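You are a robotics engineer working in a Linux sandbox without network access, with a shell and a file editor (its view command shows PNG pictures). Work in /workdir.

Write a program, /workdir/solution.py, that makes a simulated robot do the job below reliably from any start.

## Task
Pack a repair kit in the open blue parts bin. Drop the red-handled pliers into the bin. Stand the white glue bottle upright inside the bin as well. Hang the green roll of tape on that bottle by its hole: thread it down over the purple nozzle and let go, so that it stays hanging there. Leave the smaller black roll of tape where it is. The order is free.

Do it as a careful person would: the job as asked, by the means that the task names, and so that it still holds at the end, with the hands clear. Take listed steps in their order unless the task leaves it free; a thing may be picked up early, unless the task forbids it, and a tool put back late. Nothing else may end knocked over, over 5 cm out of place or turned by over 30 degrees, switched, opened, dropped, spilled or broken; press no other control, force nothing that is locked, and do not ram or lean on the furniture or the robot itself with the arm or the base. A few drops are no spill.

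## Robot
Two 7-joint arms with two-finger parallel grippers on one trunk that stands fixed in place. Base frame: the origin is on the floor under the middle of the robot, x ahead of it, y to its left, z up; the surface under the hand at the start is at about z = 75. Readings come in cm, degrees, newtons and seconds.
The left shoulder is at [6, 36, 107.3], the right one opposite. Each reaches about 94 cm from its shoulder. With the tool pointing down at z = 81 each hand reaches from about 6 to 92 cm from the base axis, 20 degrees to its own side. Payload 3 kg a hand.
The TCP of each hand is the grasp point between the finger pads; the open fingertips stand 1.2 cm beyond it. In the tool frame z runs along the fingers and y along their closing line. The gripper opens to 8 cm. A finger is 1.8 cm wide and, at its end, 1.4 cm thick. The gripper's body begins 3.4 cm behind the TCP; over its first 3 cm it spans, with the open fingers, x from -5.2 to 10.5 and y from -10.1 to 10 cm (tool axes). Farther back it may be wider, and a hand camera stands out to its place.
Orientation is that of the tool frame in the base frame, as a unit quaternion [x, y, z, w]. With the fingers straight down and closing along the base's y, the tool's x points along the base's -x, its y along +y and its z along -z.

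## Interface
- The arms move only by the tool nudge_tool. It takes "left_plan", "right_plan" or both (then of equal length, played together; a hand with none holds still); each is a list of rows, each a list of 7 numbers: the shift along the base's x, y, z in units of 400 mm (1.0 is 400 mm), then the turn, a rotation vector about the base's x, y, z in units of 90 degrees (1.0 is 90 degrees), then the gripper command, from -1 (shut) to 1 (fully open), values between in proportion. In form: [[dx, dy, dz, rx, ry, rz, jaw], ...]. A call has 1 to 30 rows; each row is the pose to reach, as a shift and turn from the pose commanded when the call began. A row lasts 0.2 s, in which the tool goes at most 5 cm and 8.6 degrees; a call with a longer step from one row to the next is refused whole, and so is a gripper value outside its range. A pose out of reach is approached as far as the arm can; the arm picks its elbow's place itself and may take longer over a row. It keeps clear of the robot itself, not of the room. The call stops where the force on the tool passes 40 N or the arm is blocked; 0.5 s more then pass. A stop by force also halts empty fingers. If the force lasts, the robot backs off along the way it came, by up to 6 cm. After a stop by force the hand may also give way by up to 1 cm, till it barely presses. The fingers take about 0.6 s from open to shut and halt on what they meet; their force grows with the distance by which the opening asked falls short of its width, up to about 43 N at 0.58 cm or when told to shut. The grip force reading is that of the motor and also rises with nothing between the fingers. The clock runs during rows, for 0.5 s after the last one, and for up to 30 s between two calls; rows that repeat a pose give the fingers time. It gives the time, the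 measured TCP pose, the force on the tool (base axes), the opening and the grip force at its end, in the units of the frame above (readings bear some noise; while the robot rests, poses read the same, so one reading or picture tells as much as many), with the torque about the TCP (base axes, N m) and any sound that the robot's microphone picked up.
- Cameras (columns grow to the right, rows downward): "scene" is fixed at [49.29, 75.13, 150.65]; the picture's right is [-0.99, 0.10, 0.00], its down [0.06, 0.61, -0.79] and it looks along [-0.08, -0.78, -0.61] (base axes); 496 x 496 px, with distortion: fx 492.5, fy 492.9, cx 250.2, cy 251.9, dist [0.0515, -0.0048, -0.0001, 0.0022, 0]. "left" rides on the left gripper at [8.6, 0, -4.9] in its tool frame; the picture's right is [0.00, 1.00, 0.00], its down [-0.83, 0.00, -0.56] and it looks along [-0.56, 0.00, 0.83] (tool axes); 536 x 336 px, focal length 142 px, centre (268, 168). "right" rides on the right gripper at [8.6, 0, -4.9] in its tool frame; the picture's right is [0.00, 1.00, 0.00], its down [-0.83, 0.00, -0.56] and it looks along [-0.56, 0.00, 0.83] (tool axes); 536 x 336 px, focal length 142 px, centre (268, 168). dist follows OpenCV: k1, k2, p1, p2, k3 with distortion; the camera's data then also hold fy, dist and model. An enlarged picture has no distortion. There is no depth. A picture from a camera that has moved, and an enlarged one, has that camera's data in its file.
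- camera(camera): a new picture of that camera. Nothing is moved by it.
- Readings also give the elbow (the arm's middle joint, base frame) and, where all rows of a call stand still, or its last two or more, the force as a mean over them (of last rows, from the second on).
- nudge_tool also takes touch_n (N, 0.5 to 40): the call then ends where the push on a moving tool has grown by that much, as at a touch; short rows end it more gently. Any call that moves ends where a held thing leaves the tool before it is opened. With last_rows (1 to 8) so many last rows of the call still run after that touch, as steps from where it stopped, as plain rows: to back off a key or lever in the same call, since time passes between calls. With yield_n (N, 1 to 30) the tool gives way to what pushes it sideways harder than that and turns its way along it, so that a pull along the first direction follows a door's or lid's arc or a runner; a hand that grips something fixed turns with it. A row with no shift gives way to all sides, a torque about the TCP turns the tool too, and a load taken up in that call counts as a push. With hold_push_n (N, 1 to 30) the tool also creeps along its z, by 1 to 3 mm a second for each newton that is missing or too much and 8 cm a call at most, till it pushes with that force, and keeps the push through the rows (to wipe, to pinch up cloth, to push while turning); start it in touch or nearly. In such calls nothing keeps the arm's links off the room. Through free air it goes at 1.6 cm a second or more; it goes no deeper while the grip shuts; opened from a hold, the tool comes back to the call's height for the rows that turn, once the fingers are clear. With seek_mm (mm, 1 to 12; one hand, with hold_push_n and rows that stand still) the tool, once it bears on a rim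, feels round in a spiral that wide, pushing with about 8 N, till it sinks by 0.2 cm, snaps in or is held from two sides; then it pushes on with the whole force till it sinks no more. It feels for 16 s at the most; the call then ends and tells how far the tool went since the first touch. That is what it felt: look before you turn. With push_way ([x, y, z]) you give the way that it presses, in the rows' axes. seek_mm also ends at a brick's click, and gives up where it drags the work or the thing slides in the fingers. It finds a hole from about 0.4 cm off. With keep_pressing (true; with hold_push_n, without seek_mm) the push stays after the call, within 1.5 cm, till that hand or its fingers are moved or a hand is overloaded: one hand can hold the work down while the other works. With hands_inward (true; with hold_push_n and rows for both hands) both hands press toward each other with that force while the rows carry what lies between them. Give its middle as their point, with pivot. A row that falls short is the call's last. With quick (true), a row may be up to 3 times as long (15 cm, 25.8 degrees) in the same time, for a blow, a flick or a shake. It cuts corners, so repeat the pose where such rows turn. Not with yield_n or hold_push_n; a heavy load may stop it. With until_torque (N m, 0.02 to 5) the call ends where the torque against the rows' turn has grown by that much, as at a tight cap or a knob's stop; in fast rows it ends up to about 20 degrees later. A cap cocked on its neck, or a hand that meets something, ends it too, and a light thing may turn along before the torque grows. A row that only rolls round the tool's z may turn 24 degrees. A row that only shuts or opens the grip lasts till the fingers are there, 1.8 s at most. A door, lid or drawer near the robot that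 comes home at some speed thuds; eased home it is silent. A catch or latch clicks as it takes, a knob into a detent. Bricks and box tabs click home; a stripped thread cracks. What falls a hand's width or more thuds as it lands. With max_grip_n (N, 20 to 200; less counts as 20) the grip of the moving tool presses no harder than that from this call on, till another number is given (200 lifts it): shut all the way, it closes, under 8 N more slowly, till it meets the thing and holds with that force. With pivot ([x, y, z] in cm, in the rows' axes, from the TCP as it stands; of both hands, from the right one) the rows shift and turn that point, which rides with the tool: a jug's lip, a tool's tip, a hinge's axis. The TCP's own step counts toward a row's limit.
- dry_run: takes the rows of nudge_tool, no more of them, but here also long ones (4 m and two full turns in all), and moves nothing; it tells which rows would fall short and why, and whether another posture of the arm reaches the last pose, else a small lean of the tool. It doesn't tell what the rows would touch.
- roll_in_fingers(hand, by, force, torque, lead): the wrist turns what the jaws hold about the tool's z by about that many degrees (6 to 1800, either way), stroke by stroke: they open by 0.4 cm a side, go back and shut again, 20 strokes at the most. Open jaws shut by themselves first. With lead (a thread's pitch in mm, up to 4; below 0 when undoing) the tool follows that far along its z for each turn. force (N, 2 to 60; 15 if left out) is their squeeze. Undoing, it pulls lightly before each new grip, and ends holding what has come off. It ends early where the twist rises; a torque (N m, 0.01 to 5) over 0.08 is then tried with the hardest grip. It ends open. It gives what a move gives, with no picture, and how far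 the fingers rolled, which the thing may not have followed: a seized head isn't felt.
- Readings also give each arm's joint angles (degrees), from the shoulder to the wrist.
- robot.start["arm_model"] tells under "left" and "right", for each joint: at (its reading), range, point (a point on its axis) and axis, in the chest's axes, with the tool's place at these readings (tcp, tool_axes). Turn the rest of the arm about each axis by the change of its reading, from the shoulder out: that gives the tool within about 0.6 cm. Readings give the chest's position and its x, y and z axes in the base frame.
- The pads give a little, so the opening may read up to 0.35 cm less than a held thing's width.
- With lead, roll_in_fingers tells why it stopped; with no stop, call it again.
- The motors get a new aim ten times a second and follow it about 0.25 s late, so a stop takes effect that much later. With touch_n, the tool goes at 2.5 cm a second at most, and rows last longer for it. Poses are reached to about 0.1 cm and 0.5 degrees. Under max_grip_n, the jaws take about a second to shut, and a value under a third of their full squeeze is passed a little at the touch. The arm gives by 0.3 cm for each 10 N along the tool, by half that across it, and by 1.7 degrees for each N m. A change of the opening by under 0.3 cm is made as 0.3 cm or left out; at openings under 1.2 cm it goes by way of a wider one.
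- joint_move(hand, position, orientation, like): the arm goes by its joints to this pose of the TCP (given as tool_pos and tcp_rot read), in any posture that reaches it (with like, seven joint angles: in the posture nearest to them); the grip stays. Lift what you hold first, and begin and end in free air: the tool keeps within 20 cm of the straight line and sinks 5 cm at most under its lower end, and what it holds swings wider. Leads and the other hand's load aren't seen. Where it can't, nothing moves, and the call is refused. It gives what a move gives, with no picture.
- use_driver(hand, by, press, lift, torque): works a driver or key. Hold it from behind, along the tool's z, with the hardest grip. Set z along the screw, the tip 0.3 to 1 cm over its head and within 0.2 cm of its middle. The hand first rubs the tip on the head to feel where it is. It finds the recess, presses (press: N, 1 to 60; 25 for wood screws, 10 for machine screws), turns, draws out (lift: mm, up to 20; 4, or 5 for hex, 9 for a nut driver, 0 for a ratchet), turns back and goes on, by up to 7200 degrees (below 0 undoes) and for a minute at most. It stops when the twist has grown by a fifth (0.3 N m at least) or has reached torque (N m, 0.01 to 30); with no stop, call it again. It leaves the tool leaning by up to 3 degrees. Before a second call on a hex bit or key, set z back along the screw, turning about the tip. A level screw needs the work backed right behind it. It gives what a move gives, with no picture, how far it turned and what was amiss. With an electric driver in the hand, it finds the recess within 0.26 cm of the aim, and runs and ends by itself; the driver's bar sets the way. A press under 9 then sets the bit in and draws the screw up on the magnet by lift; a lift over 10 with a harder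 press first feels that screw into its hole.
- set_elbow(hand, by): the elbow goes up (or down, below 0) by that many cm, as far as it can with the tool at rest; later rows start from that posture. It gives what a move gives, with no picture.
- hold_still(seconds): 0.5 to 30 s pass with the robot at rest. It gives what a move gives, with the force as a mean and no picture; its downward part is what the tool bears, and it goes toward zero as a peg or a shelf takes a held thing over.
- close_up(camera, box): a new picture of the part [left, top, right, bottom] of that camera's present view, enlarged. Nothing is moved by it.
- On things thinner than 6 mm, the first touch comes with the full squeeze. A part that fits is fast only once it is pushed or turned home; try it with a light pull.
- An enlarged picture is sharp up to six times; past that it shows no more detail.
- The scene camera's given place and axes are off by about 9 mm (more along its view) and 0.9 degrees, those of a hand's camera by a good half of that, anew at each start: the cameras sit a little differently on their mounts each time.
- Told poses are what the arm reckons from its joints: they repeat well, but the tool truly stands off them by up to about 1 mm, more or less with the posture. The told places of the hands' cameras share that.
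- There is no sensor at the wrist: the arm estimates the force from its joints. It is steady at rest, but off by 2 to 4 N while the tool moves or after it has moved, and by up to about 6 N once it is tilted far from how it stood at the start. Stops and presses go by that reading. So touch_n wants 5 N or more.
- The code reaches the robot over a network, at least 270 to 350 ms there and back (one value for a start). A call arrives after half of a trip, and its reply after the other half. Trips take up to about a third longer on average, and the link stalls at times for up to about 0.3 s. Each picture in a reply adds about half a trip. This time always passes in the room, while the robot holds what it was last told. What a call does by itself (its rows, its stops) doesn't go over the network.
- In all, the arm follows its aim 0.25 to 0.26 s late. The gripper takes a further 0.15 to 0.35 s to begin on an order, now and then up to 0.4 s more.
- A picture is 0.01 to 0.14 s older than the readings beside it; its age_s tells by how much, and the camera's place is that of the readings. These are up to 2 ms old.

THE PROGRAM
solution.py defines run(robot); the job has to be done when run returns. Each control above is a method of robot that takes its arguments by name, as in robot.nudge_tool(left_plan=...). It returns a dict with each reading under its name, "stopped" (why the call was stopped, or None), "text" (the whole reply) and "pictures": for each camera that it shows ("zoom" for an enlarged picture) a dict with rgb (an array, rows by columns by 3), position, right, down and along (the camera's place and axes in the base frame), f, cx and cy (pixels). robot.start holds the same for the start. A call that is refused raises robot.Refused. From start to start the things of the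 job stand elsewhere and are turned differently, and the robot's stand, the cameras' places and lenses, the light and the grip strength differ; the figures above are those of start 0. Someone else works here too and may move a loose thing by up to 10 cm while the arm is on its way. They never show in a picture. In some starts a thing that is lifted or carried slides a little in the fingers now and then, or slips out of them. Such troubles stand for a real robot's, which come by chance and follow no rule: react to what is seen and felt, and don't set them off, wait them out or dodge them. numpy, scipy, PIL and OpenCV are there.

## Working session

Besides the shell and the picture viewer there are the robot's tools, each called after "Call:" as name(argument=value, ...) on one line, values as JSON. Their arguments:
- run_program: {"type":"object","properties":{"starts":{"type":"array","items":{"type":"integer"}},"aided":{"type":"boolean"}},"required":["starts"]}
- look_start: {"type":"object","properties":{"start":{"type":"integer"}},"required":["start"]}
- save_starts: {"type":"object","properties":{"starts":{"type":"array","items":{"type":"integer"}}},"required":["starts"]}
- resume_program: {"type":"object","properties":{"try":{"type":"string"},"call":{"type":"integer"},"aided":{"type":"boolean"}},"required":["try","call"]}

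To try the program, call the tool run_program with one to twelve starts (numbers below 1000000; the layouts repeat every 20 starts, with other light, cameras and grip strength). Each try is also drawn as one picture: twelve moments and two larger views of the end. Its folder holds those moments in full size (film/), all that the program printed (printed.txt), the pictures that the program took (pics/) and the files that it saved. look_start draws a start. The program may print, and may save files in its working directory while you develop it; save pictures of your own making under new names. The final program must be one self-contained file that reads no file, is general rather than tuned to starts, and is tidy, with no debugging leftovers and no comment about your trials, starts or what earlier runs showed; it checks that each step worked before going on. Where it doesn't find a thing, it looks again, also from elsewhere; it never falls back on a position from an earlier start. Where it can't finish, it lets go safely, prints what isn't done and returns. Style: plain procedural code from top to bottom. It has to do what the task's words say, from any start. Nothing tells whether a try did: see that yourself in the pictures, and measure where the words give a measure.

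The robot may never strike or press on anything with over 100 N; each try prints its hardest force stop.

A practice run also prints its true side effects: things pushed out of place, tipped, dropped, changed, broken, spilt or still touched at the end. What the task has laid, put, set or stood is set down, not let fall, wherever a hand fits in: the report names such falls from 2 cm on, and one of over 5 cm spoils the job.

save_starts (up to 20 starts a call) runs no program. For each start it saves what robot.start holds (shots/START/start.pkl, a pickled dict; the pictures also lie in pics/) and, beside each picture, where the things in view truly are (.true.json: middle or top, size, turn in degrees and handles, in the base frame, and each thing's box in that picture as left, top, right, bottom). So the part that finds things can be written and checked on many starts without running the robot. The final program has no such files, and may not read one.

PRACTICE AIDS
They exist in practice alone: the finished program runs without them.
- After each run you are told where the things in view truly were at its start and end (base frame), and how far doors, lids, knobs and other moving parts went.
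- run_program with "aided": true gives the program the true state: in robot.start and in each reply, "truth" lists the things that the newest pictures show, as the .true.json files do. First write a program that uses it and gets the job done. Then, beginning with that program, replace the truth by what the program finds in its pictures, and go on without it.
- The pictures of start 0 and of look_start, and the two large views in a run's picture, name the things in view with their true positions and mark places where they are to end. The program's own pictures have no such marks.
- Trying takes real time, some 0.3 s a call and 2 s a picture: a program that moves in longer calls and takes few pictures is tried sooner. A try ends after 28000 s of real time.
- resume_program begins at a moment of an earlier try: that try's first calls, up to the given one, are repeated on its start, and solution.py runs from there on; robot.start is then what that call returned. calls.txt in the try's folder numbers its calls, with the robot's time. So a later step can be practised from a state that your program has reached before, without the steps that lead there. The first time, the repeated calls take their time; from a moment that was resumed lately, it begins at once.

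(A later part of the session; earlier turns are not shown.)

```bash
cd /workdir; cat dev/mk.sh; wc -l src/*.py; cat src/a_head.py src/b_see.py
```

```text
#!/bin/bash
cd /workdir; cat src/[a-z]_*.py > solution.py; [ "$1" = final ] || cat dev/wrap.py >> solution.py; python3 -m py_compile solution.py && wc -l solution.py
   78 src/a_head.py
  282 src/b_see.py
  207 src/c_plan.py
  214 src/d_move.py
  344 src/e_job.py
 1125 total
"""Pack the repair kit: pliers into the bin, glue bottle upright in it, green tape over its nozzle.

The right arm does the work and its hand camera does the seeing. Units are cm and degrees in the
base frame. A hand pose is [x, y, z, yaw, pitch, roll]: with all angles 0 the fingers point down and
the camera faces ahead. The place of a thing is a 4 x 4 matrix.
"""
import itertools

import cv2
import numpy as np
from scipy import ndimage
from scipy.interpolate import interp1d
from scipy.optimize import least_squares
from scipy.spatial import cKDTree
from scipy.spatial.transform import Rotation

TABLE = 75.0
BIN_FLOOR = TABLE + 0.4
TRAVEL = TABLE + 30
LEFT_REST = [30, 62, 118]
FINGERS_DOWN = np.diag([-1.0, 1.0, -1.0])
SURVEY = [[42, 8, 108, 0, 0, 0], [45, -18, 106, -40, 0, 0], [48, -48, 105, 50, 0, 0],
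          [68, -52, 105, 90, 0, 0], [72, -30, 106, 20, 0, 0], [70, -8, 105, -70, 0, 0]]
SURVEY_MORE = [[50, 26, 108, 40, 0, 0], [40, -30, 112, 0, 0, 0], [72, -44, 105, 160, 0, 0], [62, 12, 108, 90, 0, 0]]

now = {}
known = {}


# ---------------------------------------------------------------- geometry

def grid(*values):
    return np.array(list(itertools.product(*values)), float)


def rotation(angles):
    return Rotation.from_euler('ZYX', angles, degrees=True).as_matrix()


def frame(position, turn=np.eye(3)):
    place = np.eye(4)
    place[:3, :3], place[:3, 3] = turn, position
    return place


def apply(place, points):
    return np.asarray(points) @ place[:3, :3].T + place[:3, 3]


def heading(vector):
    return np.degrees(np.arctan2(vector[..., 1], vector[..., 0]))


def wrap(angle, period=360):
    return (angle + period / 2) % period - period / 2


def tilt(place):
    return np.degrees(np.arccos(np.clip(place[2, 2], -1, 1)))


def unit(vectors):
    return vectors / (np.linalg.norm(vectors, axis=-1, keepdims=True) + 1e-9)


def circle(radius, z, count=24):
    angle = np.arange(count) * 2 * np.pi / count
    return np.c_[radius * np.cos(angle), radius * np.sin(angle), np.full(count, z)]


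def beads(start, end, count):
    return np.linspace(start, end, count)


def along_yaw(yaw):
    return np.stack([np.cos(np.radians(yaw)), np.sin(np.radians(yaw))], -1)


# ---------------------------------------------------------------- what the things look like

# Hue, its tolerance, least and most saturation, least value (OpenCV's HSV).
COLOURS = {'wood': (14, 7, 45, 175, 35), 'blue': (109, 10, 80, 255, 25), 'purple': (139, 18, 60, 255, 18),
           'green': (59, 26, 60, 255, 15), 'red': (178, 9, 100, 255, 45), 'pale': (0, 90, 0, 50, 160)}

# The bin's frame lies in the middle of its foot, x along its length toward the low wall.
BIN_HALF, BIN_INSIDE, BIN_HEIGHT = np.array([11.75, 7.5]), np.array([10.6, 6.6]), 12.5
BIN_FOOT = grid([-11.3, 11.3], [-7.1, 7.1], [0])
BIN_RIM = grid([-1, 1], [-1, 1], [1]) * [*BIN_HALF, BIN_HEIGHT]
BIN_PIECES = [np.r_[BIN_FOOT, BIN_RIM * [1, 0.98, 0.52]]] + [
    np.r_[BIN_FOOT[side], BIN_RIM[side], BIN_RIM[side] * lip]
    for side, lip in (([0, 1], [0.92, 1, 1]), ([0, 2], [1, 0.89, 1]), ([1, 3], [1, 0.89, 1]))]

# The bottle's frame lies in its cap, z toward the tip and x along the broad side; the tape's in its middle.
BOTTLE_HALF, CAP_HEIGHT, CAP_WIDTH, TIP = 2.1, 13.9, 2.9, 3.6
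TAPE_WIDTH, TAPE_HALF, TAPE_CORE = 6.2, 0.95, 2.05
CAP_PIECES = [np.r_[circle(CAP_WIDTH / 2, -0.6), circle(CAP_WIDTH / 2, 0.9)],
              np.r_[circle(0.77, 0.9), circle(0.36, TIP - 0.05)]]
TAPE_PIECES = [np.r_[circle(TAPE_WIDTH / 2, -TAPE_HALF, 36), circle(TAPE_WIDTH / 2, TAPE_HALF, 36)]]

# Colour, convex pieces of that colour, and the ways to rest as (height, yaw, roll).
SOLIDS = {
    'bin': ('blue', BIN_PIECES, grid([TABLE], range(0, 360, 20), [0])),
    'bottle': ('purple', CAP_PIECES, np.r_[grid([TABLE + CAP_HEIGHT], [0], [0]),
                                           grid([TABLE + 0.85 * CAP_HEIGHT], range(0, 360, 45), [40]),
                                           grid([TABLE + BOTTLE_HALF], range(0, 360, 30), [90])]),
    'tape': ('green', TAPE_PIECES, np.r_[grid([TABLE + TAPE_HALF, TABLE + CAP_HEIGHT - 0.9], [0], [0]),
                                         grid([TABLE + TAPE_WIDTH / 2], range(0, 180, 30), [90])]),
}

# The pliers' frame lies in their pivot: middle lines of the two handles and of their red strips.
HANDLES = np.array([[[1.8, -0.1], [3.0, -0.2], [4.3, -0.25], [5.65, -0.35], [7.0, -0.6], [8.35, -1.1], [10.2, -1.85]],
                    [[0.6, -1.5], [1.1, -2.4], [1.6, -3.4], [2.2, -4.4], [3.05, -5.5], [4.2, -6.45], [5.3, -7.15]]])
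STRIPS = np.array([[4.9, 0.06], [5.85, -0.04], [7.0, -0.27], [8.35, -0.73], [9.7, -1.35],
                   [1.45, -3.75], [1.9, -4.6], [2.85, -5.7], [4.05, -6.7], [5.1, -7.25]])
PLIERS_OUTLINE = np.array([[-3.0, 1.0, 0], [-2.5, 2.1, 0], [0, 0, 0], [4.3, 0, 0], [7.5, -0.5, 0], [10.9, -2.1, 0],
                           [1.2, -3.5, 0], [3.0, -5.8, 0], [5.8, -7.5, 0]])
PLIERS_MIDDLE, PLIERS_HALF = np.array([3.5, -2.0, 0]), 0.6


# ---------------------------------------------------------------- pictures

def prepare(shot):
    """A picture with its colour masks and its camera's place, corrected for how the camera sits."""
    told = frame(shot['position'], np.column_stack([shot['right'], shot['down'], shot['along']]))
    rgb = np.ascontiguousarray(shot['rgb'])
    hue, saturation, value = cv2.split(cv2.cvtColor(cv2.GaussianBlur(rgb, (0, 0), 0.7), cv2.COLOR_RGB2HSV))
    picture = {'rgb': rgb, 'told': told, 'camera': told @ known['mount'], 'f': shot['f'],
               'centre': np.array([shot['cx'], shot['cy']]), 'size': np.array(rgb.shape[1::-1])}
    for name, (middle, tolerance, palest, deepest, darkest) in COLOURS.items():
        picture[name] = ((abs(wrap(hue - float(middle), 180)) <= tolerance) & (saturation >= palest)
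                         & (saturation <= deepest) & (value >= darkest)).astype(np.uint8)
    return picture


def project(picture, points):
    local = (np.asarray(points) - picture['camera'][:3, 3]) @ picture['camera'][:3, :3]
    return picture['centre'] + picture['f'] * local[..., :2] / np.maximum(local[..., 2:], 0.3)


def on_plane(picture, pixels, z):
    flat = (np.asarray(pixels) - picture['centre']) / picture['f']
    rays = np.insert(flat, 2, 1, axis=-1) @ picture['camera'][:3, :3].T
    origin = picture['camera'][:3, 3]
    return origin + rays * (z - origin[2]) / np.minimum(rays[..., 2:], -1e-3)


def sample(picture, layer, points):
    """The layer's values where these points show; 0 outside the picture."""
    pixels = np.clip(project(picture, points) + 1, 0, np.array(layer.shape[::-1]) + 1).astype(int)
    return np.pad(layer, 1)[pixels[..., 1], pixels[..., 0]]


def pixels_per_cm(picture, point):
    return picture['f'] / max((point - picture['camera'][:3, 3]) @ picture['camera'][:3, 2], 1)


def table_features(picture):
    """SIFT features of the picture laid flat on the table: their places, rays and descriptors."""
    scale, half = 5, 32
    middle = picture['camera'][:2, 3] + 12 * picture['camera'][:2, 2]
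    steps = (np.arange(2 * half * scale) + 0.5) / scale - half
    x, y = np.meshgrid(middle[0] + steps, middle[1] + steps)
    pixels = project(picture, np.stack([x, y, np.full_like(x, TABLE)], -1)).astype(np.float32) - 0.5
    flat = cv2.remap(cv2.cvtColor(picture['rgb'], cv2.COLOR_RGB2GRAY), pixels, None, cv2.INTER_CUBIC)
    keys, descriptors = cv2.SIFT_create(1500, contrastThreshold=0.015).detectAndCompute(flat, None)
    places = middle + (np.array([key.pt for key in keys]) + 0.5) / scale - half
    rays = apply(np.linalg.inv(picture['camera']), np.insert(places, 2, TABLE, axis=1))
    return places, rays, descriptors


def calibrate(pictures):
    """Find how the camera sits on its mount: marks on the table must lie alike in all pictures."""
    features = [table_features(picture) for picture in pictures]
    views, rays = [], []
    for (i, a), (j, b) in itertools.combinations(enumerate(features), 2):
        for best, second in cv2.BFMatcher().knnMatch(a[2], b[2], k=2):
            if (best.distance < 0.75 * second.distance
                    and np.linalg.norm(a[0][best.queryIdx] - b[0][best.trainIdx]) < 3):
                views.append((i, j))
                rays.append((a[1][best.queryIdx], b[1][best.trainIdx]))
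    told, rays = np.array([picture['told'] for picture in pictures])[np.array(views)], np.array(rays)

    def mismatch(x):
        cameras = told @ frame(x[:3], rotation(x[3:]))
        origins, ways = cameras[..., :3, 3], np.einsum('nkij,nkj->nki', cameras[..., :3, :3], rays)
        hits = origins + ways * (TABLE - origins[..., 2:]) / ways[..., 2:]
        return np.r_[(hits[:, 0, :2] - hits[:, 1, :2]).ravel(), 0.05 * x]

    x = np.zeros(6)
    for scale in (0.3, 0.07):
        x = least_squares(mismatch, x, loss='cauchy', f_scale=scale).x
    known['mount'] = frame(x[:3], rotation(x[3:]))
    for picture in pictures:
        picture['camera'] = picture['told'] @ known['mount']


# ---------------------------------------------------------------- finding the bin, the bottle and the tape

def in_bin(point):
    return 'bin' in known and (abs(apply(np.linalg.inv(known['bin']), point)[:2]) < BIN_INSIDE).all()


def distance(name, place, other):
    points = BIN_FOOT if name == 'bin' else PLIERS_OUTLINE if name == 'pliers' else np.zeros((1, 3))
    return np.linalg.norm(apply(place, points) - apply(other, points), axis=1).max()


def blobs(picture, name):
    """Labels, sizes and middles of the patches in the thing's colour, with glints filled in."""
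    if name not in picture:
        mask = picture[SOLIDS[name][0]].copy()
        for contour in cv2.findContours(mask, cv2.RETR_EXTERNAL, cv2.CHAIN_APPROX_NONE)[0]:
            if name != 'tape':
                cv2.drawContours(mask, [contour], 0, 1, -1)
        _, labels, stats, middles = cv2.connectedComponentsWithStats(mask)
        picture[name] = labels, stats[:, cv2.CC_STAT_AREA], middles + 0.5
    return picture[name]


def outlines(picture, name, place):
    """The convex pieces of a thing as polygons in the picture, and those of its holes."""
    def polygon(points):
        pixels = project(picture, apply(place, points))
        return pixels[cv2.convexHull(pixels.astype(np.float32), returnPoints=False)[:, 0]]

    near_face = np.sign((picture['camera'][:3, 3] - place[:3, 3]) @ place[:3, 2]) * TAPE_HALF
    holes = [circle(TAPE_CORE, near_face, 36)] if name == 'tape' else []
    return [polygon(piece) for piece in SOLIDS[name][1]], [polygon(hole) for hole in holes]


def match(picture, name, place, hidden=0.2):
    """The patches that the thing's silhouette touches, and how well they agree with it (0 to 1).

    Parts of the bin that something else may hide count against it only with the weight hidden.
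    """
    labels, areas, _ = blobs(picture, name)
    drawn = np.zeros(labels.shape, np.uint8)
    for polygons, paint in zip(outlines(picture, name, place), (1, 0)):
        for polygon in polygons:
            cv2.fillConvexPoly(drawn, np.round(8 * (polygon - 0.5)).astype(np.int32), paint, shift=3)
    shared = np.bincount(labels[drawn > 0], minlength=len(areas))
    touched = shared > 0.15 * areas
    touched[0] = False
    if name == 'bin':
        shared[0] = hidden * shared[0] + (1 - hidden) * np.count_nonzero(drawn & picture['wood'] & (labels == 0))
    return touched, shared[touched].sum() / (shared.sum() + (areas - shared)[touched].sum() + 8)


def likeness(pictures, name, place):
    return np.mean(sorted(match(picture, name, place)[1] for picture in pictures)[-2:])


def edge_distance(polygon, pixels):
    """How far the pixels lie outside a convex polygon; below 0 inside."""
    normals = unit((np.roll(polygon, -1, 0) - polygon)[:, ::-1] * [1, -1])
    return (pixels @ normals.T - (polygon * normals).sum(1)).max(1)


def fit(pictures, name, guess, free):
    """Move a guess till its silhouettes lie on the edges seen. Unless free, it keeps height and tilt."""
    edges = []
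    for picture in pictures:
        touched, score = match(picture, name, guess)
        if score > 0.15:
            mask = touched[blobs(picture, name)[0]].astype(np.uint8)
            pixels = np.concatenate(cv2.findContours(mask, cv2.RETR_LIST, cv2.CHAIN_APPROX_NONE)[0])[:, 0] + 0.5
            pixels = pixels[((pixels > 2) & (pixels < picture['size'] - 2)).all(1)]
            edges.append((picture, pixels[::len(pixels) // 200 + 1], pixels_per_cm(picture, guess[:3, 3])))
    if not edges:
        return guess
    steps = np.diag([1, 1, 1, 10, 10, 10])[[0, 1, 2, 3, 4, 5] if free else [0, 1, 3]]

    def moved(x):
        change = x @ steps
        return frame(guess[:3, 3] + change[:3], rotation(change[3:]) @ guess[:3, :3])

    def misfit(x):
        gaps, place = [0.02 * x], moved(x)
        for picture, pixels, scale in edges:
            pieces, holes = outlines(picture, name, place)
            gap = np.min([edge_distance(piece, pixels) for piece in pieces], 0)
            for hole in holes:
                gap = np.maximum(gap, -edge_distance(hole, pixels))
            gaps.append((gap + 0.5) / scale)
        return np.concatenate(gaps)

    x = np.zeros(len(steps))
    for scale in (1.5, 0.2) if name == 'bin' else (0.3, 0.05):
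        x = least_squares(misfit, x, loss='cauchy', f_scale=scale, max_nfev=25, xtol=1e-3, ftol=1e-4).x
    return moved(x)


def find_solid(pictures, name):
    """Try each way to rest on each patch of the thing's colour; gives the best place and its likeness."""
    guesses = []
    for picture in pictures:
        _, areas, middles = blobs(picture, name)
        for index in np.argsort(-areas[1:])[:1 if name == 'bin' else 6] + 1:
            for z, yaw, roll in SOLIDS[name][2] if areas[index] > 15 else []:
                spot = on_plane(picture, middles[index], z + (0.7 * BIN_HEIGHT if name == 'bin' else 0))
                if name != 'bin' and in_bin(spot):
                    z += BIN_FLOOR - TABLE
                for slide in (-3, 0, 3) if name == 'bin' else (0,):
                    guess = frame([spot[0], spot[1], z], rotation([yaw, 0, roll])) @ frame([slide, 0, 0])
                    guesses.append((match(picture, name, guess)[1] - roll / 1000, guess))
    guesses = [guess for _, guess in sorted(guesses, key=lambda item: -item[0])[:40]]
    guesses = sorted(guesses, key=lambda guess: tilt(guess) / 1000 - likeness(pictures, name, guess))
    places = [(fit(pictures, name, guess, False), 0.04 * (1 < tilt(guess) < 80))
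              for guess in guesses[:8 if name == 'bin' else 4]]
    if name != 'bin' and len(pictures) == 2:
        places += [(fit(pictures, name, place, True), 0.04) for place, _ in places[:2]]
    if name in known and name != 'tape':
        place = fit(pictures, name, known[name], False)
        places.append((place, -0.1 * (name == 'bottle' and tilt(place) < 1 and distance(name, place, known[name]) < 0.5)))
    return max(((place, likeness(pictures, name, place) - doubt) for place, doubt in places),
               key=lambda item: item[1], default=(None, 0))


# ---------------------------------------------------------------- finding the pliers

def pliers_points(poses, flat, z):
    """Points of the pliers' outline for poses (x, y, yaw, side up)."""
    own = flat[:, 0] + 1j * flat[:, 1] * poses[:, 3:4]
    spots = poses[:, 0:1] + 1j * poses[:, 1:2] + own * np.exp(1j * np.radians(poses[:, 2:3]))
    return np.stack([spots.real, spots.imag, np.full(spots.shape, z)], -1)


def find_pliers(picture):
    """Search for two dark handles with red strips lying on the table; gives their place and likeness."""
    z = TABLE + PLIERS_HALF
    red = on_plane(picture, np.argwhere(picture['red'])[:, ::-1] + 0.5, z)
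    red = np.unique(np.round(red[np.linalg.norm(red - picture['camera'][:3, 3], axis=1) < 60, :2]), axis=0)
    if len(red) < 4:
        return None, 0
    blur = 0.15 * pixels_per_cm(picture, np.r_[np.median(red, axis=0), z])
    redness = cv2.GaussianBlur(picture['red'].astype(np.float32), (0, 0), blur)
    light = cv2.GaussianBlur(np.log(picture['rgb'][..., 1] + np.float32(8)), (0, 0), blur)
    across = unit(np.gradient(HANDLES, axis=1)[..., ::-1] * [1, -1])
    inner, outer = (np.r_[HANDLES + off * across, HANDLES - off * across].reshape(-1, 2) for off in (0.25, 0.9))

    def score(poses):
        strips, handles, beside = (sample(picture, layer, pliers_points(poses, flat, z))
                                   for layer, flat in ((redness, STRIPS), (light, inner), (light, outer)))
        return 0.5 * strips.mean(1) + 0.5 * np.tanh(2.5 * (beside - handles)).mean(1)

    turns = grid([0], [0], range(0, 360, 8), [1, -1])
    turns = np.concatenate([turns - np.insert(pliers_points(turns, STRIPS[[k]], 0)[:, 0], 3, 0, axis=1) for k in (2, 7)])
    poses = (np.c_[red, 0 * red][::len(red) // 200 + 1, None] + turns).reshape(-1, 4)
    for step, keep in ((0.4, 150), (0.25, 30), (0.15, 8), (0.08, 4), (0.05, 2)):
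        poses = poses[np.argsort(-score(poses))[:keep]]
        poses = (poses[:, None] + step * grid([-1, 0, 1], [-1, 0, 1], [-10, -5, 0, 5, 10], [0])).reshape(-1, 4)
    scores = score(poses)
    x, y, yaw, side = poses[scores.argmax()]
    return frame([x, y, z], rotation([yaw, 0, 90 - 90 * side])), scores.max()


def find(pictures, name):
    if name == 'pliers':
        return max((find_pliers(picture) for picture in pictures), key=lambda item: item[1])
    return find_solid(pictures, name)
```

```bash
cd /workdir; cat src/c_plan.py src/d_move.py
```

```text
# ---------------------------------------------------------------- what stands in the way

FINGER_ROW, HAND_ROW = 200, 285
CELLS = np.stack(np.meshgrid(np.arange(15, 111), np.arange(-80, 61), TABLE + np.arange(2.5, 27), indexing='ij'), -1)
TABLE_CELLS = CELLS[:, :, 0] * [1, 1, 0] + [0, 0, TABLE]
BIN_WALLS = np.concatenate([beads(BIN_RIM[a], BIN_RIM[b], 30) * [lip, lip, height]
                            for a, b in ((0, 1), (0, 2), (1, 3), (2, 3))
                            for lip in (1, 0.92) for height in np.linspace(0.2, 0.52 if a == 2 else 1, 12)])
BOTTLE_BODY = np.concatenate([circle(radius, z) for radius, z in
                              [(3, z) for z in range(-13, -2)] + [(1.4, -1), (1.4, 1), (0.3, 2.5), (0.3, TIP)]])


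def map_bench(pictures):
    """Find how far the bench top reaches, and begin the map of what stands on it."""
    wood = sum(ndimage.binary_opening(sample(picture, picture['wood'], TABLE_CELLS), iterations=2)
               for picture in pictures)
    wood = ndimage.binary_closing(wood >= 2, np.ones((1, 11)))
    past_front, before_back = np.maximum.accumulate(wood), np.maximum.accumulate(wood[::-1])[::-1]
    known['bench'], known['back'] = past_front & before_back, past_front & ~before_back
    known['hides'], known['shows'] = np.zeros((2, *CELLS.shape[:3]), int)
    for picture in pictures:
        add_to_map(picture)


def add_to_map(picture):
    """Count for each cell whether it hides the bench or shows it. The bin, bottle and tape don't count."""
    bare = cv2.erode(picture['wood'], np.ones((3, 3)))
    bare[:FINGER_ROW] |= cv2.erode(picture['pale'], np.ones((5, 5)))[:FINGER_ROW]
    ground = on_plane(picture, np.indices(picture['size']).T + 0.5, TABLE) - CELLS[0, 0, 0]
    hidden = ndimage.map_coordinates(known['bench'], [ground[..., 0], ground[..., 1]], order=0)
    verdict = np.where(bare, 2, hidden & (picture['blue'] + picture['green'] == 0)).astype(np.uint8)
    bottle = project(picture, apply(known['bottle'], BOTTLE_BODY * [1.2, 1.2, 1.05]))
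    cv2.fillConvexPoly(verdict, cv2.convexHull(bottle.astype(np.int32)), 0)
    verdict = sample(picture, verdict[:HAND_ROW], CELLS)
    known['hides'] += verdict == 1
    known['shows'] += verdict == 2


def obstacles(without=None):
    """The distance from each cell to the nearest thing, apart from the one that is being handled."""
    solid = (known['hides'] >= 2) & (known['shows'] == 0)
    solid &= (abs(apply(np.linalg.inv(known['bin']), CELLS)[..., :2]) > BIN_HALF + 3).any(-1)
    if without in BULK:
        for point in apply(known[without], BULK[without][:, :3]):
            solid &= np.linalg.norm((CELLS - point) * [1, 1, 0.5], axis=-1) > 2
    patches = ndimage.label(solid)[0]
    solid &= np.isin(patches, patches[:, :, 0])
    solid[known['back']] = True
    for name, points in (('bin', BIN_WALLS), ('bottle', BOTTLE_BODY), ('tape', TAPE_PIECES[0])):
        if name != without and name in known:
            index = np.round(apply(known[name], points) - CELLS[0, 0, 0]).astype(int)
            solid[tuple(index[((index >= 0) & (index < solid.shape)).all(1)].T)] = True
    return ndimage.distance_transform_edt(~solid)


# ---------------------------------------------------------------- the arm and its routes

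# Balls (x, y, z, radius) that fill the hand, in the tool's frame, and each thing, in its own.
HAND = np.concatenate([beads([0, -8.1, z, 2.3], [0, 8.1, z, 2.3], 7) for z in (-5.6, -9.3)] + [
    beads([-3.6, 0, -5.8, 2.2], [-3.6, 0, -7.8, 2.2], 2), beads([7, 0, -6.5, 1], [2, 0, -9, 1], 3),
    [[8.7, 0, -5.2, 2.2]], beads([0, 0, -14, 4.7], [0, 0, -24, 4.7], 4),
    beads([0, -4, -12.8, 2.6], [0, -7, -12.8, 2.6], 2)])
BULK = {'pliers': np.insert(PLIERS_OUTLINE, 3, 0.5, axis=1), 'tape': np.insert(circle(2.2, 0, 8), 3, 1, axis=1),
        'bottle': beads([0, 0, -11.5, 2.4], [0, 0, -4, 2.4], 4)}
NO_LOAD = np.zeros((0, 4))

# The opening with which each thing is taken and let go, and the least and most width of a sound grip.
GRIPS = {'pliers': (2.6, 0.5, 1.8), 'bottle': (8, 2.5, 3.2), 'tape': (8, 5.6, 6.5)}
SHOULDER, UPPER_ARM, FOREARM = np.array([6, -36, 107.3]), 32.7, 39.3


def hand_turn(poses):
    return rotation(np.asarray(poses)[..., 3:]) @ FINGERS_DOWN


def hand_frame(pose):
    return frame(pose[:3], hand_turn(pose))


def arm_balls(poses):
    """Balls that fill the wrist and forearm with the elbow up, and how far the joints are from their limits."""
    turn = hand_turn(poses)
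    fingers = turn[:, :, 2]
    above = poses[:, :3] - 20.7 * fingers
    inward = unit(SHOULDER - above)
    for _ in range(4):
        wrist = above + 8.8 * inward
        span = np.linalg.norm(wrist - SHOULDER, axis=1)
        line = unit(wrist - SHOULDER)
        up = unit([0, 0, 1] - line * line[:, 2:])
        bend = np.arccos(np.clip((span ** 2 + FOREARM ** 2 - UPPER_ARM ** 2) / (2 * span * FOREARM), -1, 1))
        bend = bend[:, None] + np.radians(12)
        forearm = line * np.cos(bend) - up * np.sin(bend)
        hinge = np.cross(forearm, fingers)
        side = np.sign((hinge * np.cross(up, line)).sum(1))
        hinge = unit(hinge) * side[:, None]
        inward = np.cross(hinge, fingers)
    wrist_bend = side * np.degrees(np.arccos(np.clip((forearm * fingers).sum(1), -1, 1)))
    twist = np.degrees(np.arctan2((hinge * turn[:, :, 0]).sum(1), (inward * turn[:, :, 0]).sum(1)))
    about = heading(poses[:, :3] - SHOULDER) - poses[:, 3]
    twist = about + wrap(twist - about)
    ease = np.min([2 * (71.6 - span), span - 24, (wrist_bend - 10) / 4, (112 - twist) / 6, (twist + 202) / 6], 0)
    shape = np.r_[beads([0, 0, 6], [8, 0, 6], 3), beads([9, -5, 5], [7, -16, 5], 3), beads([0, -20, 7], [0, -36, 7], 3)]
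    centres = wrist[:, None] + shape[:, :1] * hinge[:, None] + shape[:, 1:2] * forearm[:, None]
    return centres, shape[:, 2], ease


def clearance(poses, gap, field, load=NO_LOAD):
    """For each pose, the least room in cm to things and to the table, and that to the arm's own limits."""
    finger = np.array([[0, gap / 2 + 0.7, 0.3, 0.8], [0, gap / 2 + 1.3, -1.3, 1], [0, gap / 2 + 2.3, -2.9, 1.1]])
    balls = np.r_[load, finger, finger * [1, -1, 1, 1], HAND]
    centres, radii, ease = arm_balls(poses)
    centres = np.concatenate([poses[:, None, :3] + balls[:, :3] @ hand_turn(poses).transpose(0, 2, 1), centres], 1)
    radii = np.r_[balls[:, 3], radii]
    index = np.moveaxis(centres - CELLS[0, 0, 0], 2, 0)
    clear = ndimage.map_coordinates(field, index, order=1, mode='nearest') + np.maximum(index[2] - field.shape[2], 0)
    over_table = (centres[..., 2] - radii - TABLE)[:, len(load) + 6:]
    return np.minimum((clear - radii).min(1), 2 * over_table.min(1)), ease


def room(poses, gap, field, load=NO_LOAD):
    return np.minimum(*clearance(poses, gap, field, load))


def load_balls(name, held):
    return np.c_[apply(held, BULK[name][:, :3]), BULK[name][:, 3]]


def carrying_heights(poses, name, held):
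    """For each pose, the least height from which on the hand and its load are well clear of all things."""
    heights = np.arange(TABLE + 4, TRAVEL + 12)
    trials = np.repeat(poses, len(heights), axis=0)
    trials[:, 2] = np.tile(heights, len(poses))
    load = load_balls(name, held)
    clear, ease = clearance(trials, GRIPS[name][0], obstacles(name), load)
    lowest = trials[:, 2] + (hand_turn(trials)[:, 2] @ load[:, :3].T - load[:, 3]).min(1)
    blocked = (clear < 3) | (lowest < TABLE + 5) | ((ease < 0.5) & (trials[:, 2] < TRAVEL))
    return np.where(blocked, trials[:, 2] + 1, heights[0]).reshape(len(poses), -1).max(1)


def tightness(space):
    return 12 * np.exp(-np.maximum(space, -5) / 0.9)


def routes(goals, costs, field, rise, name, held=None):
    """Ways down to the best goals, best first, each as three poses: high above it, near it, at it.

    With held, the named thing rides in the hand; else it is taken at the goal and carried back up.
    """
    gap = GRIPS[name][0]
    space = room(goals, gap, field)
    goals, costs = goals[space > 0], (costs + tightness(space))[space > 0]
    for failed in known['failed']:
        costs = costs + 6 * np.exp(-np.linalg.norm((goals - failed)[:, :4] / [1.5, 1.5, 5, 30], axis=1))
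    choices = grid([0, -4, 4, -9, 9], [0, -4, 4, -9, 9], [1, 0.5, 0])
    found = []
    for index in np.argsort(costs)[:25]:
        goal = goals[index]
        in_hand = np.linalg.inv(hand_frame(goal)) @ known[name] if held is None else held
        near = goal + np.r_[-rise * hand_turn(goal)[:, 2] if held is None else [0, 0, rise], 0, 0, 0]
        high = np.c_[goal[:2] + choices[:, :2], np.full(len(choices), max(TRAVEL, near[2])),
                     np.full(len(choices), goal[3]), choices[:, 2:] * goal[4:]]
        upper = room(beads(near, high, 12).reshape(-1, 6), gap, field, load_balls(name, in_hand)).reshape(12, -1)
        lower = room(beads(goal, near, 5), gap, field)
        cost = (tightness(upper).max(0) + tightness(upper).mean(0) + tightness(lower).max()
                + 0.04 * np.linalg.norm(choices[:, :2], axis=1) + 0.01 * np.linalg.norm(high[:, 4:] - goal[4:], axis=1))
        best = cost.argmin()
        if min(upper[:, best].min(), lower.min()) > 0:
            found.append((costs[index] + cost[best], [high[best], near, goal]))
    return [route for _, route in sorted(found, key=lambda item: item[0])]


# ---------------------------------------------------------------- ways to take each thing

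def pliers_grips():
    """Poses that pinch one handle, with their costs: best upright, square and near the middle."""
    spots = apply(known['pliers'], np.insert(HANDLES, 2, 0, axis=2))
    along = heading(np.gradient(spots, axis=1))[:, 2:6].ravel()
    spots = spots[:, 2:6].reshape(-1, 3)
    index, flip, skew, pitch, roll = grid(range(8), [-360, -180, 0, 180, 360], [0, -14, 14], range(-42, 43, 7), [0, -8, 8]).T
    index = index.astype(int)
    z = (known['pliers'][2, 3] - 0.5 + 1.2 * np.cos(np.radians(pitch)) + 0.9 * abs(np.sin(np.radians(pitch)))
         + 2.2 * abs(np.sin(np.radians(roll))))
    goals = np.c_[spots[index, :2], z, along[index] + flip + skew, pitch, roll]
    goals[:, :2] -= 0.8 * hand_turn(goals)[:, :2, 2]
    lever = np.linalg.norm(spots - apply(known['pliers'], PLIERS_MIDDLE), axis=1)[index]
    picture = known['picture']
    tips = grid([-0.8, 0, 0.8], [-2.5, -1.5, 1.5, 2.5], [1.2]) @ hand_turn(goals).transpose(0, 2, 1) + goals[:, None, :3]
    clutter = 1 - sample(picture, picture['wood'] | picture['pale'], tips).mean(1)
    return goals, (lever / 3.5) ** 2 + (skew / 14) ** 2 + (pitch / 25) ** 2 + 2.5 * (roll / 8) ** 2 + 8 * clutter


def round_grips(name):
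    """Poses that close square on the cap or the tape, with their costs: best along its axis and pointing down.

    A lying bottle may also be taken across its body.
    """
    spin, lean, along = grid(range(0, 360, 10), range(-90, 91, 6), [0.6, -6, -8, -10, -12]).T
    turns = known[name][:3, :3] @ rotation(np.c_[spin, lean, 0 * spin])
    slant = np.degrees(np.arccos(np.clip(turns[:, 2, 2], -1, 1)))
    by_body = (along < 0) & (abs(lean) > 80) & (slant < 10) & (name == 'bottle')
    sound = ((along > 0) | by_body) & (slant < 55) & (abs(turns[:, 2, 1]) < 0.12)
    goals = np.c_[apply(known[name], np.outer(along[sound], [0, 0, 1])),
                  Rotation.from_matrix(turns[sound]).as_euler('ZYX', degrees=True)]
    costs = ((lean / 20) ** 2 + (slant / 20) ** 2 + by_body * abs(along + 8))[sound] + (goals[:, 5] / 4) ** 2
    goals = np.concatenate([goals + [0, 0, 0, wind, 0, 0] for wind in (-360, 0, 360)])
    return goals, np.tile(costs, 3) + ((goals[:, 3] - heading(goals[:, :3] - SHOULDER) - 20) / 120) ** 2


# ---------------------------------------------------------------- moving

class Setback(Exception):
    """A step did not go as planned."""


def hand_pose():
    """The right hand's pose, with its yaw counted as the wrist is wound."""
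    position = np.array(now['right_tool_pos'])
    turn = Rotation.from_quat(now['right_tcp_rot']).as_matrix() @ FINGERS_DOWN
    yaw, pitch, roll = Rotation.from_matrix(turn).as_euler('ZYX', degrees=True)
    about = heading(position - SHOULDER) - now['right_joint angles'][6]
    return np.r_[position, about + wrap(yaw - about), pitch, roll]


def holding():
    return known['gap'] == 0 and now['right_gripper_width'] > 0.35


def rows_to(poses):
    """Rows for these poses; their turns count on past half a turn."""
    start = hand_pose()
    turns = Rotation.from_matrix(hand_turn(poses) @ hand_turn(start).T).as_rotvec(degrees=True)
    wound = poses[:, 3] - start[3]
    past_half = (abs(wound) > 120) & (wound * turns[:, 2] < 0)
    turns[past_half] -= 360 * unit(turns[past_half])
    return np.c_[(poses[:, :3] - start[:3]) / 40, turns / 90, np.full(len(poses), known['gap'] / 4 - 1)].tolist()


def go(robot, way, step=3.5, touch=None):
    """Go straight to a pose, or through several, easing in and out. With touch, tell whether that force was met."""
    way = np.vstack([hand_pose(), way])
    legs = np.diff(way, axis=0)
    along = np.r_[0, np.cumsum(np.maximum(np.linalg.norm(legs[:, :3], axis=1), abs(legs[:, 3:]).sum(1) / 2) + 1e-6)]
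    count = int(np.ceil(along[-1] / step)) + 2
    pace = np.cumsum(np.minimum(np.minimum(np.arange(count, 0, -1), np.arange(count) + 1), 3))
    poses = interp1d(along / along[-1], way, axis=0)(pace / pace[-1])
    guard = {'touch_n': touch} if touch else {}
    for part in np.array_split(poses, int(np.ceil(count / 24))):
        now.update(robot.nudge_tool(right_plan=rows_to(part), **guard))
        if 'left the tool' in (now['stopped'] or ''):
            set_jaws(robot, known['gap'])
            raise Setback('the %s slipped in the fingers' % known['carried'])
        if now['stopped'] and touch:
            return True
        if now['stopped']:
            raise Setback(now['stopped'])
        if np.linalg.norm((hand_pose() - part[-1])[:3]) > 1:
            raise Setback('the arm fell short of its aim')
    return False


def set_jaws(robot, gap):
    known['gap'] = gap
    now.update(robot.nudge_tool(right_plan=[[0] * 6 + [gap / 4 - 1]] * 3))


def safe_heights(poses):
    """How high the hand must be at these poses: over all things when empty, just well clear with a load."""
    return carrying_heights(poses, known['carried'], known['held']) if holding() else np.full(len(poses), TRAVEL)


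def crossing(start, goal, count):
    """Poses from one to another, bowed toward the shoulder where the arm would not reach along the straight line."""
    way = beads(start, goal, count)
    inward = np.pad(unit(SHOULDER[:2] - way[:, :2]), ((0, 0), (0, 4)))
    bow = inward * np.sin(np.linspace(0, np.pi, count))[:, None]
    return max((way + pull * bow for pull in (0, 4, 8, 12)), key=lambda poses: min(arm_balls(poses)[2].min(), 2) // 0.5)


def travel(robot, goal):
    """Cross to a pose, or to the least safe height above it."""
    start = hand_pose()
    if abs(goal - start).max() < 0.7:
        return
    way = crossing(start, goal, 40)
    needed = safe_heights(way)
    needed[[0, -1]] = np.maximum(needed[[0, -1]], way[[0, -1], 2])
    along = np.linspace(0, max(np.linalg.norm((goal - start)[:2]), abs(goal - start)[3:].sum() / 4), len(way))
    way[:, 2] = (needed - abs(along[:, None] - along)).max(1)
    go(robot, way, 3 if holding() else 4)


def back_off(robot):
    """Go back up the way that the hand came down, till it is at a safe height."""
    if known['way back']:
        way = beads(*known['way back'], 16)
        way = way[way[:, 2] > min(hand_pose()[2], way[-1, 2]) - 0.3]
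        safe = np.flatnonzero(way[:, 2] >= safe_heights(way))
        go(robot, way[:min(safe, default=len(way)) + 1], 2.5)
        known['way back'] = None


def first_reachable(robot, candidates):
    """The first route that the robot says it can follow."""
    start = hand_pose()
    start[2] = max(start[2], TRAVEL)
    for route in candidates[:10]:
        high, near, goal = route
        poses = np.r_[crossing(start, high, 17)[1:], beads(high, near, 7)[1:], beads(near, goal, 7)[1:]]
        if 'right hand would fall short' not in robot.dry_run(right_plan=rows_to(poses)):
            return route
    raise Setback('there is no free way to it')


# ---------------------------------------------------------------- looking

# The radius that an enlarged picture takes in, and the likeness from which on a thing counts as seen.
SIZE = {'bin': 17, 'bottle': 4.5, 'tape': 5, 'pliers': 11}
SEEN = {'bin': 0.7, 'bottle': 0.7, 'tape': 0.7, 'pliers': 0.48}


def middle(name, place):
    return apply(place, PLIERS_MIDDLE) if name == 'pliers' else apply(place, [0, 0, 8 * (name == 'bin')])


def wide_picture(robot):
    """The hand camera's whole view. What the hand carries is kept from passing for bare bench."""
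    picture = prepare(robot.camera(camera='right')['pictures']['right'])
    for *centre, radius in load_balls(known['carried'], hand_frame(hand_pose()) @ known['held']) if holding() else []:
        size = int((radius + 1.2) * pixels_per_cm(picture, np.array(centre)))
        cv2.circle(picture['wood'], project(picture, centre).astype(int).tolist(), size, 0, -1)
    known['views'].append(picture)
    return picture


def close_picture(robot, point, radius):
    """An enlarged picture of what lies within that radius of a point."""
    view = dict(known['lens'], camera=hand_frame(hand_pose()) @ known['camera in hand'] @ known['mount'])
    half = np.clip(radius * pixels_per_cm(view, point), 24, 160) * np.array([1.2, 1])
    centre = np.clip(project(view, point), half, view['size'] - half)
    box = [int(edge) for edge in np.r_[centre - half, centre + half]]
    known['picture'] = prepare(robot.close_up(camera='right', box=box)['pictures']['zoom'])
    return known['picture']


def view_over(point, aside=0):
    """The hand pose nearest to the present one that has the camera high over a point, or aside from it."""
    start = hand_pose()
    pitches = [np.clip(start[4], -20, 35)] if holding() else [15, 0, 30]
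    yaw, pitch, off = grid(start[3] + np.arange(-300, 301, 10), pitches, [0, -3, 3]).T
    poses = np.c_[0 * yaw, 0 * yaw, np.full(len(yaw), TRAVEL), yaw, pitch, 0 * yaw]
    camera = hand_turn(poses) @ known['camera in hand'][:3, 3]
    poses[:, :2] = point[:2] - camera[:, :2] - (aside + off[:, None]) * along_yaw(yaw)
    load = load_balls(known['carried'], known['held']) if holding() else NO_LOAD
    cost = (tightness(room(poses, 8, obstacles(known['carried']), load) / 2)
            + abs(yaw - start[3]) / 90 + abs(off) / 2 + abs(pitch - 15) / 10)
    return poses[cost.argmin()]


def look_closely(robot, name, place):
    """Look at a thing from the side and from above; tells whether it is there."""
    pictures = []
    for aside in (9, 0):
        travel(robot, view_over(middle(name, place), aside))
        wide = wide_picture(robot)
        guess, score = find([wide], name)
        if score > 0.25:
            place = guess
        pictures.append(wide if name == 'bin' else close_picture(robot, middle(name, place), SIZE[name]))
    place, score = find(pictures, name)
    if score > SEEN[name]:
        known[name] = place
        if not holding():
            add_to_map(wide)
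    return score > SEEN[name]


def locate(robot, name):
    """Look for a thing at its last known place, then all over the bench; tells whether it was found."""
    if name in known and look_closely(robot, name, known[name]):
        return True
    for view in SURVEY + SURVEY_MORE:
        travel(robot, np.array(view, float))
        place, score = find([wide_picture(robot)], name)
        if score > SEEN[name] - 0.15 and look_closely(robot, name, place):
            return True
    return False


def confirm(robot, name):
    """From where the hand is, see that a thing is still at its known place, and refine that place."""
    before = known[name]
    if name == 'bin':
        return match(wide_picture(robot), name, before, hidden=0)[1] > 0.88
    picture = close_picture(robot, middle(name, before), SIZE[name])
    if name == 'pliers':
        place, score = find_pliers(picture)
    else:
        place = fit([picture], name, before, False)
        score = match(picture, name, place)[1]
    if score > SEEN[name] and distance(name, place, before) < 1.2:
        known[name] = place
        return True
    return False


def survey(robot):
    """Look over the whole bench: calibrate the camera, find the things and map what stands about."""
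    for views in (SURVEY, SURVEY_MORE):
        for view in views:
            travel(robot, np.array(view, float))
            wide_picture(robot)
        calibrate(known['views'])
        for name in SIZE:
            place, score = find(known['views'], name)
            if score > min(SEEN[name], 0.5):
                known[name] = place
        if 'bin' in known and 'bottle' in known:
            map_bench(known['views'])
            return
    raise Setback('the bin and the bottle cannot both be seen')
```

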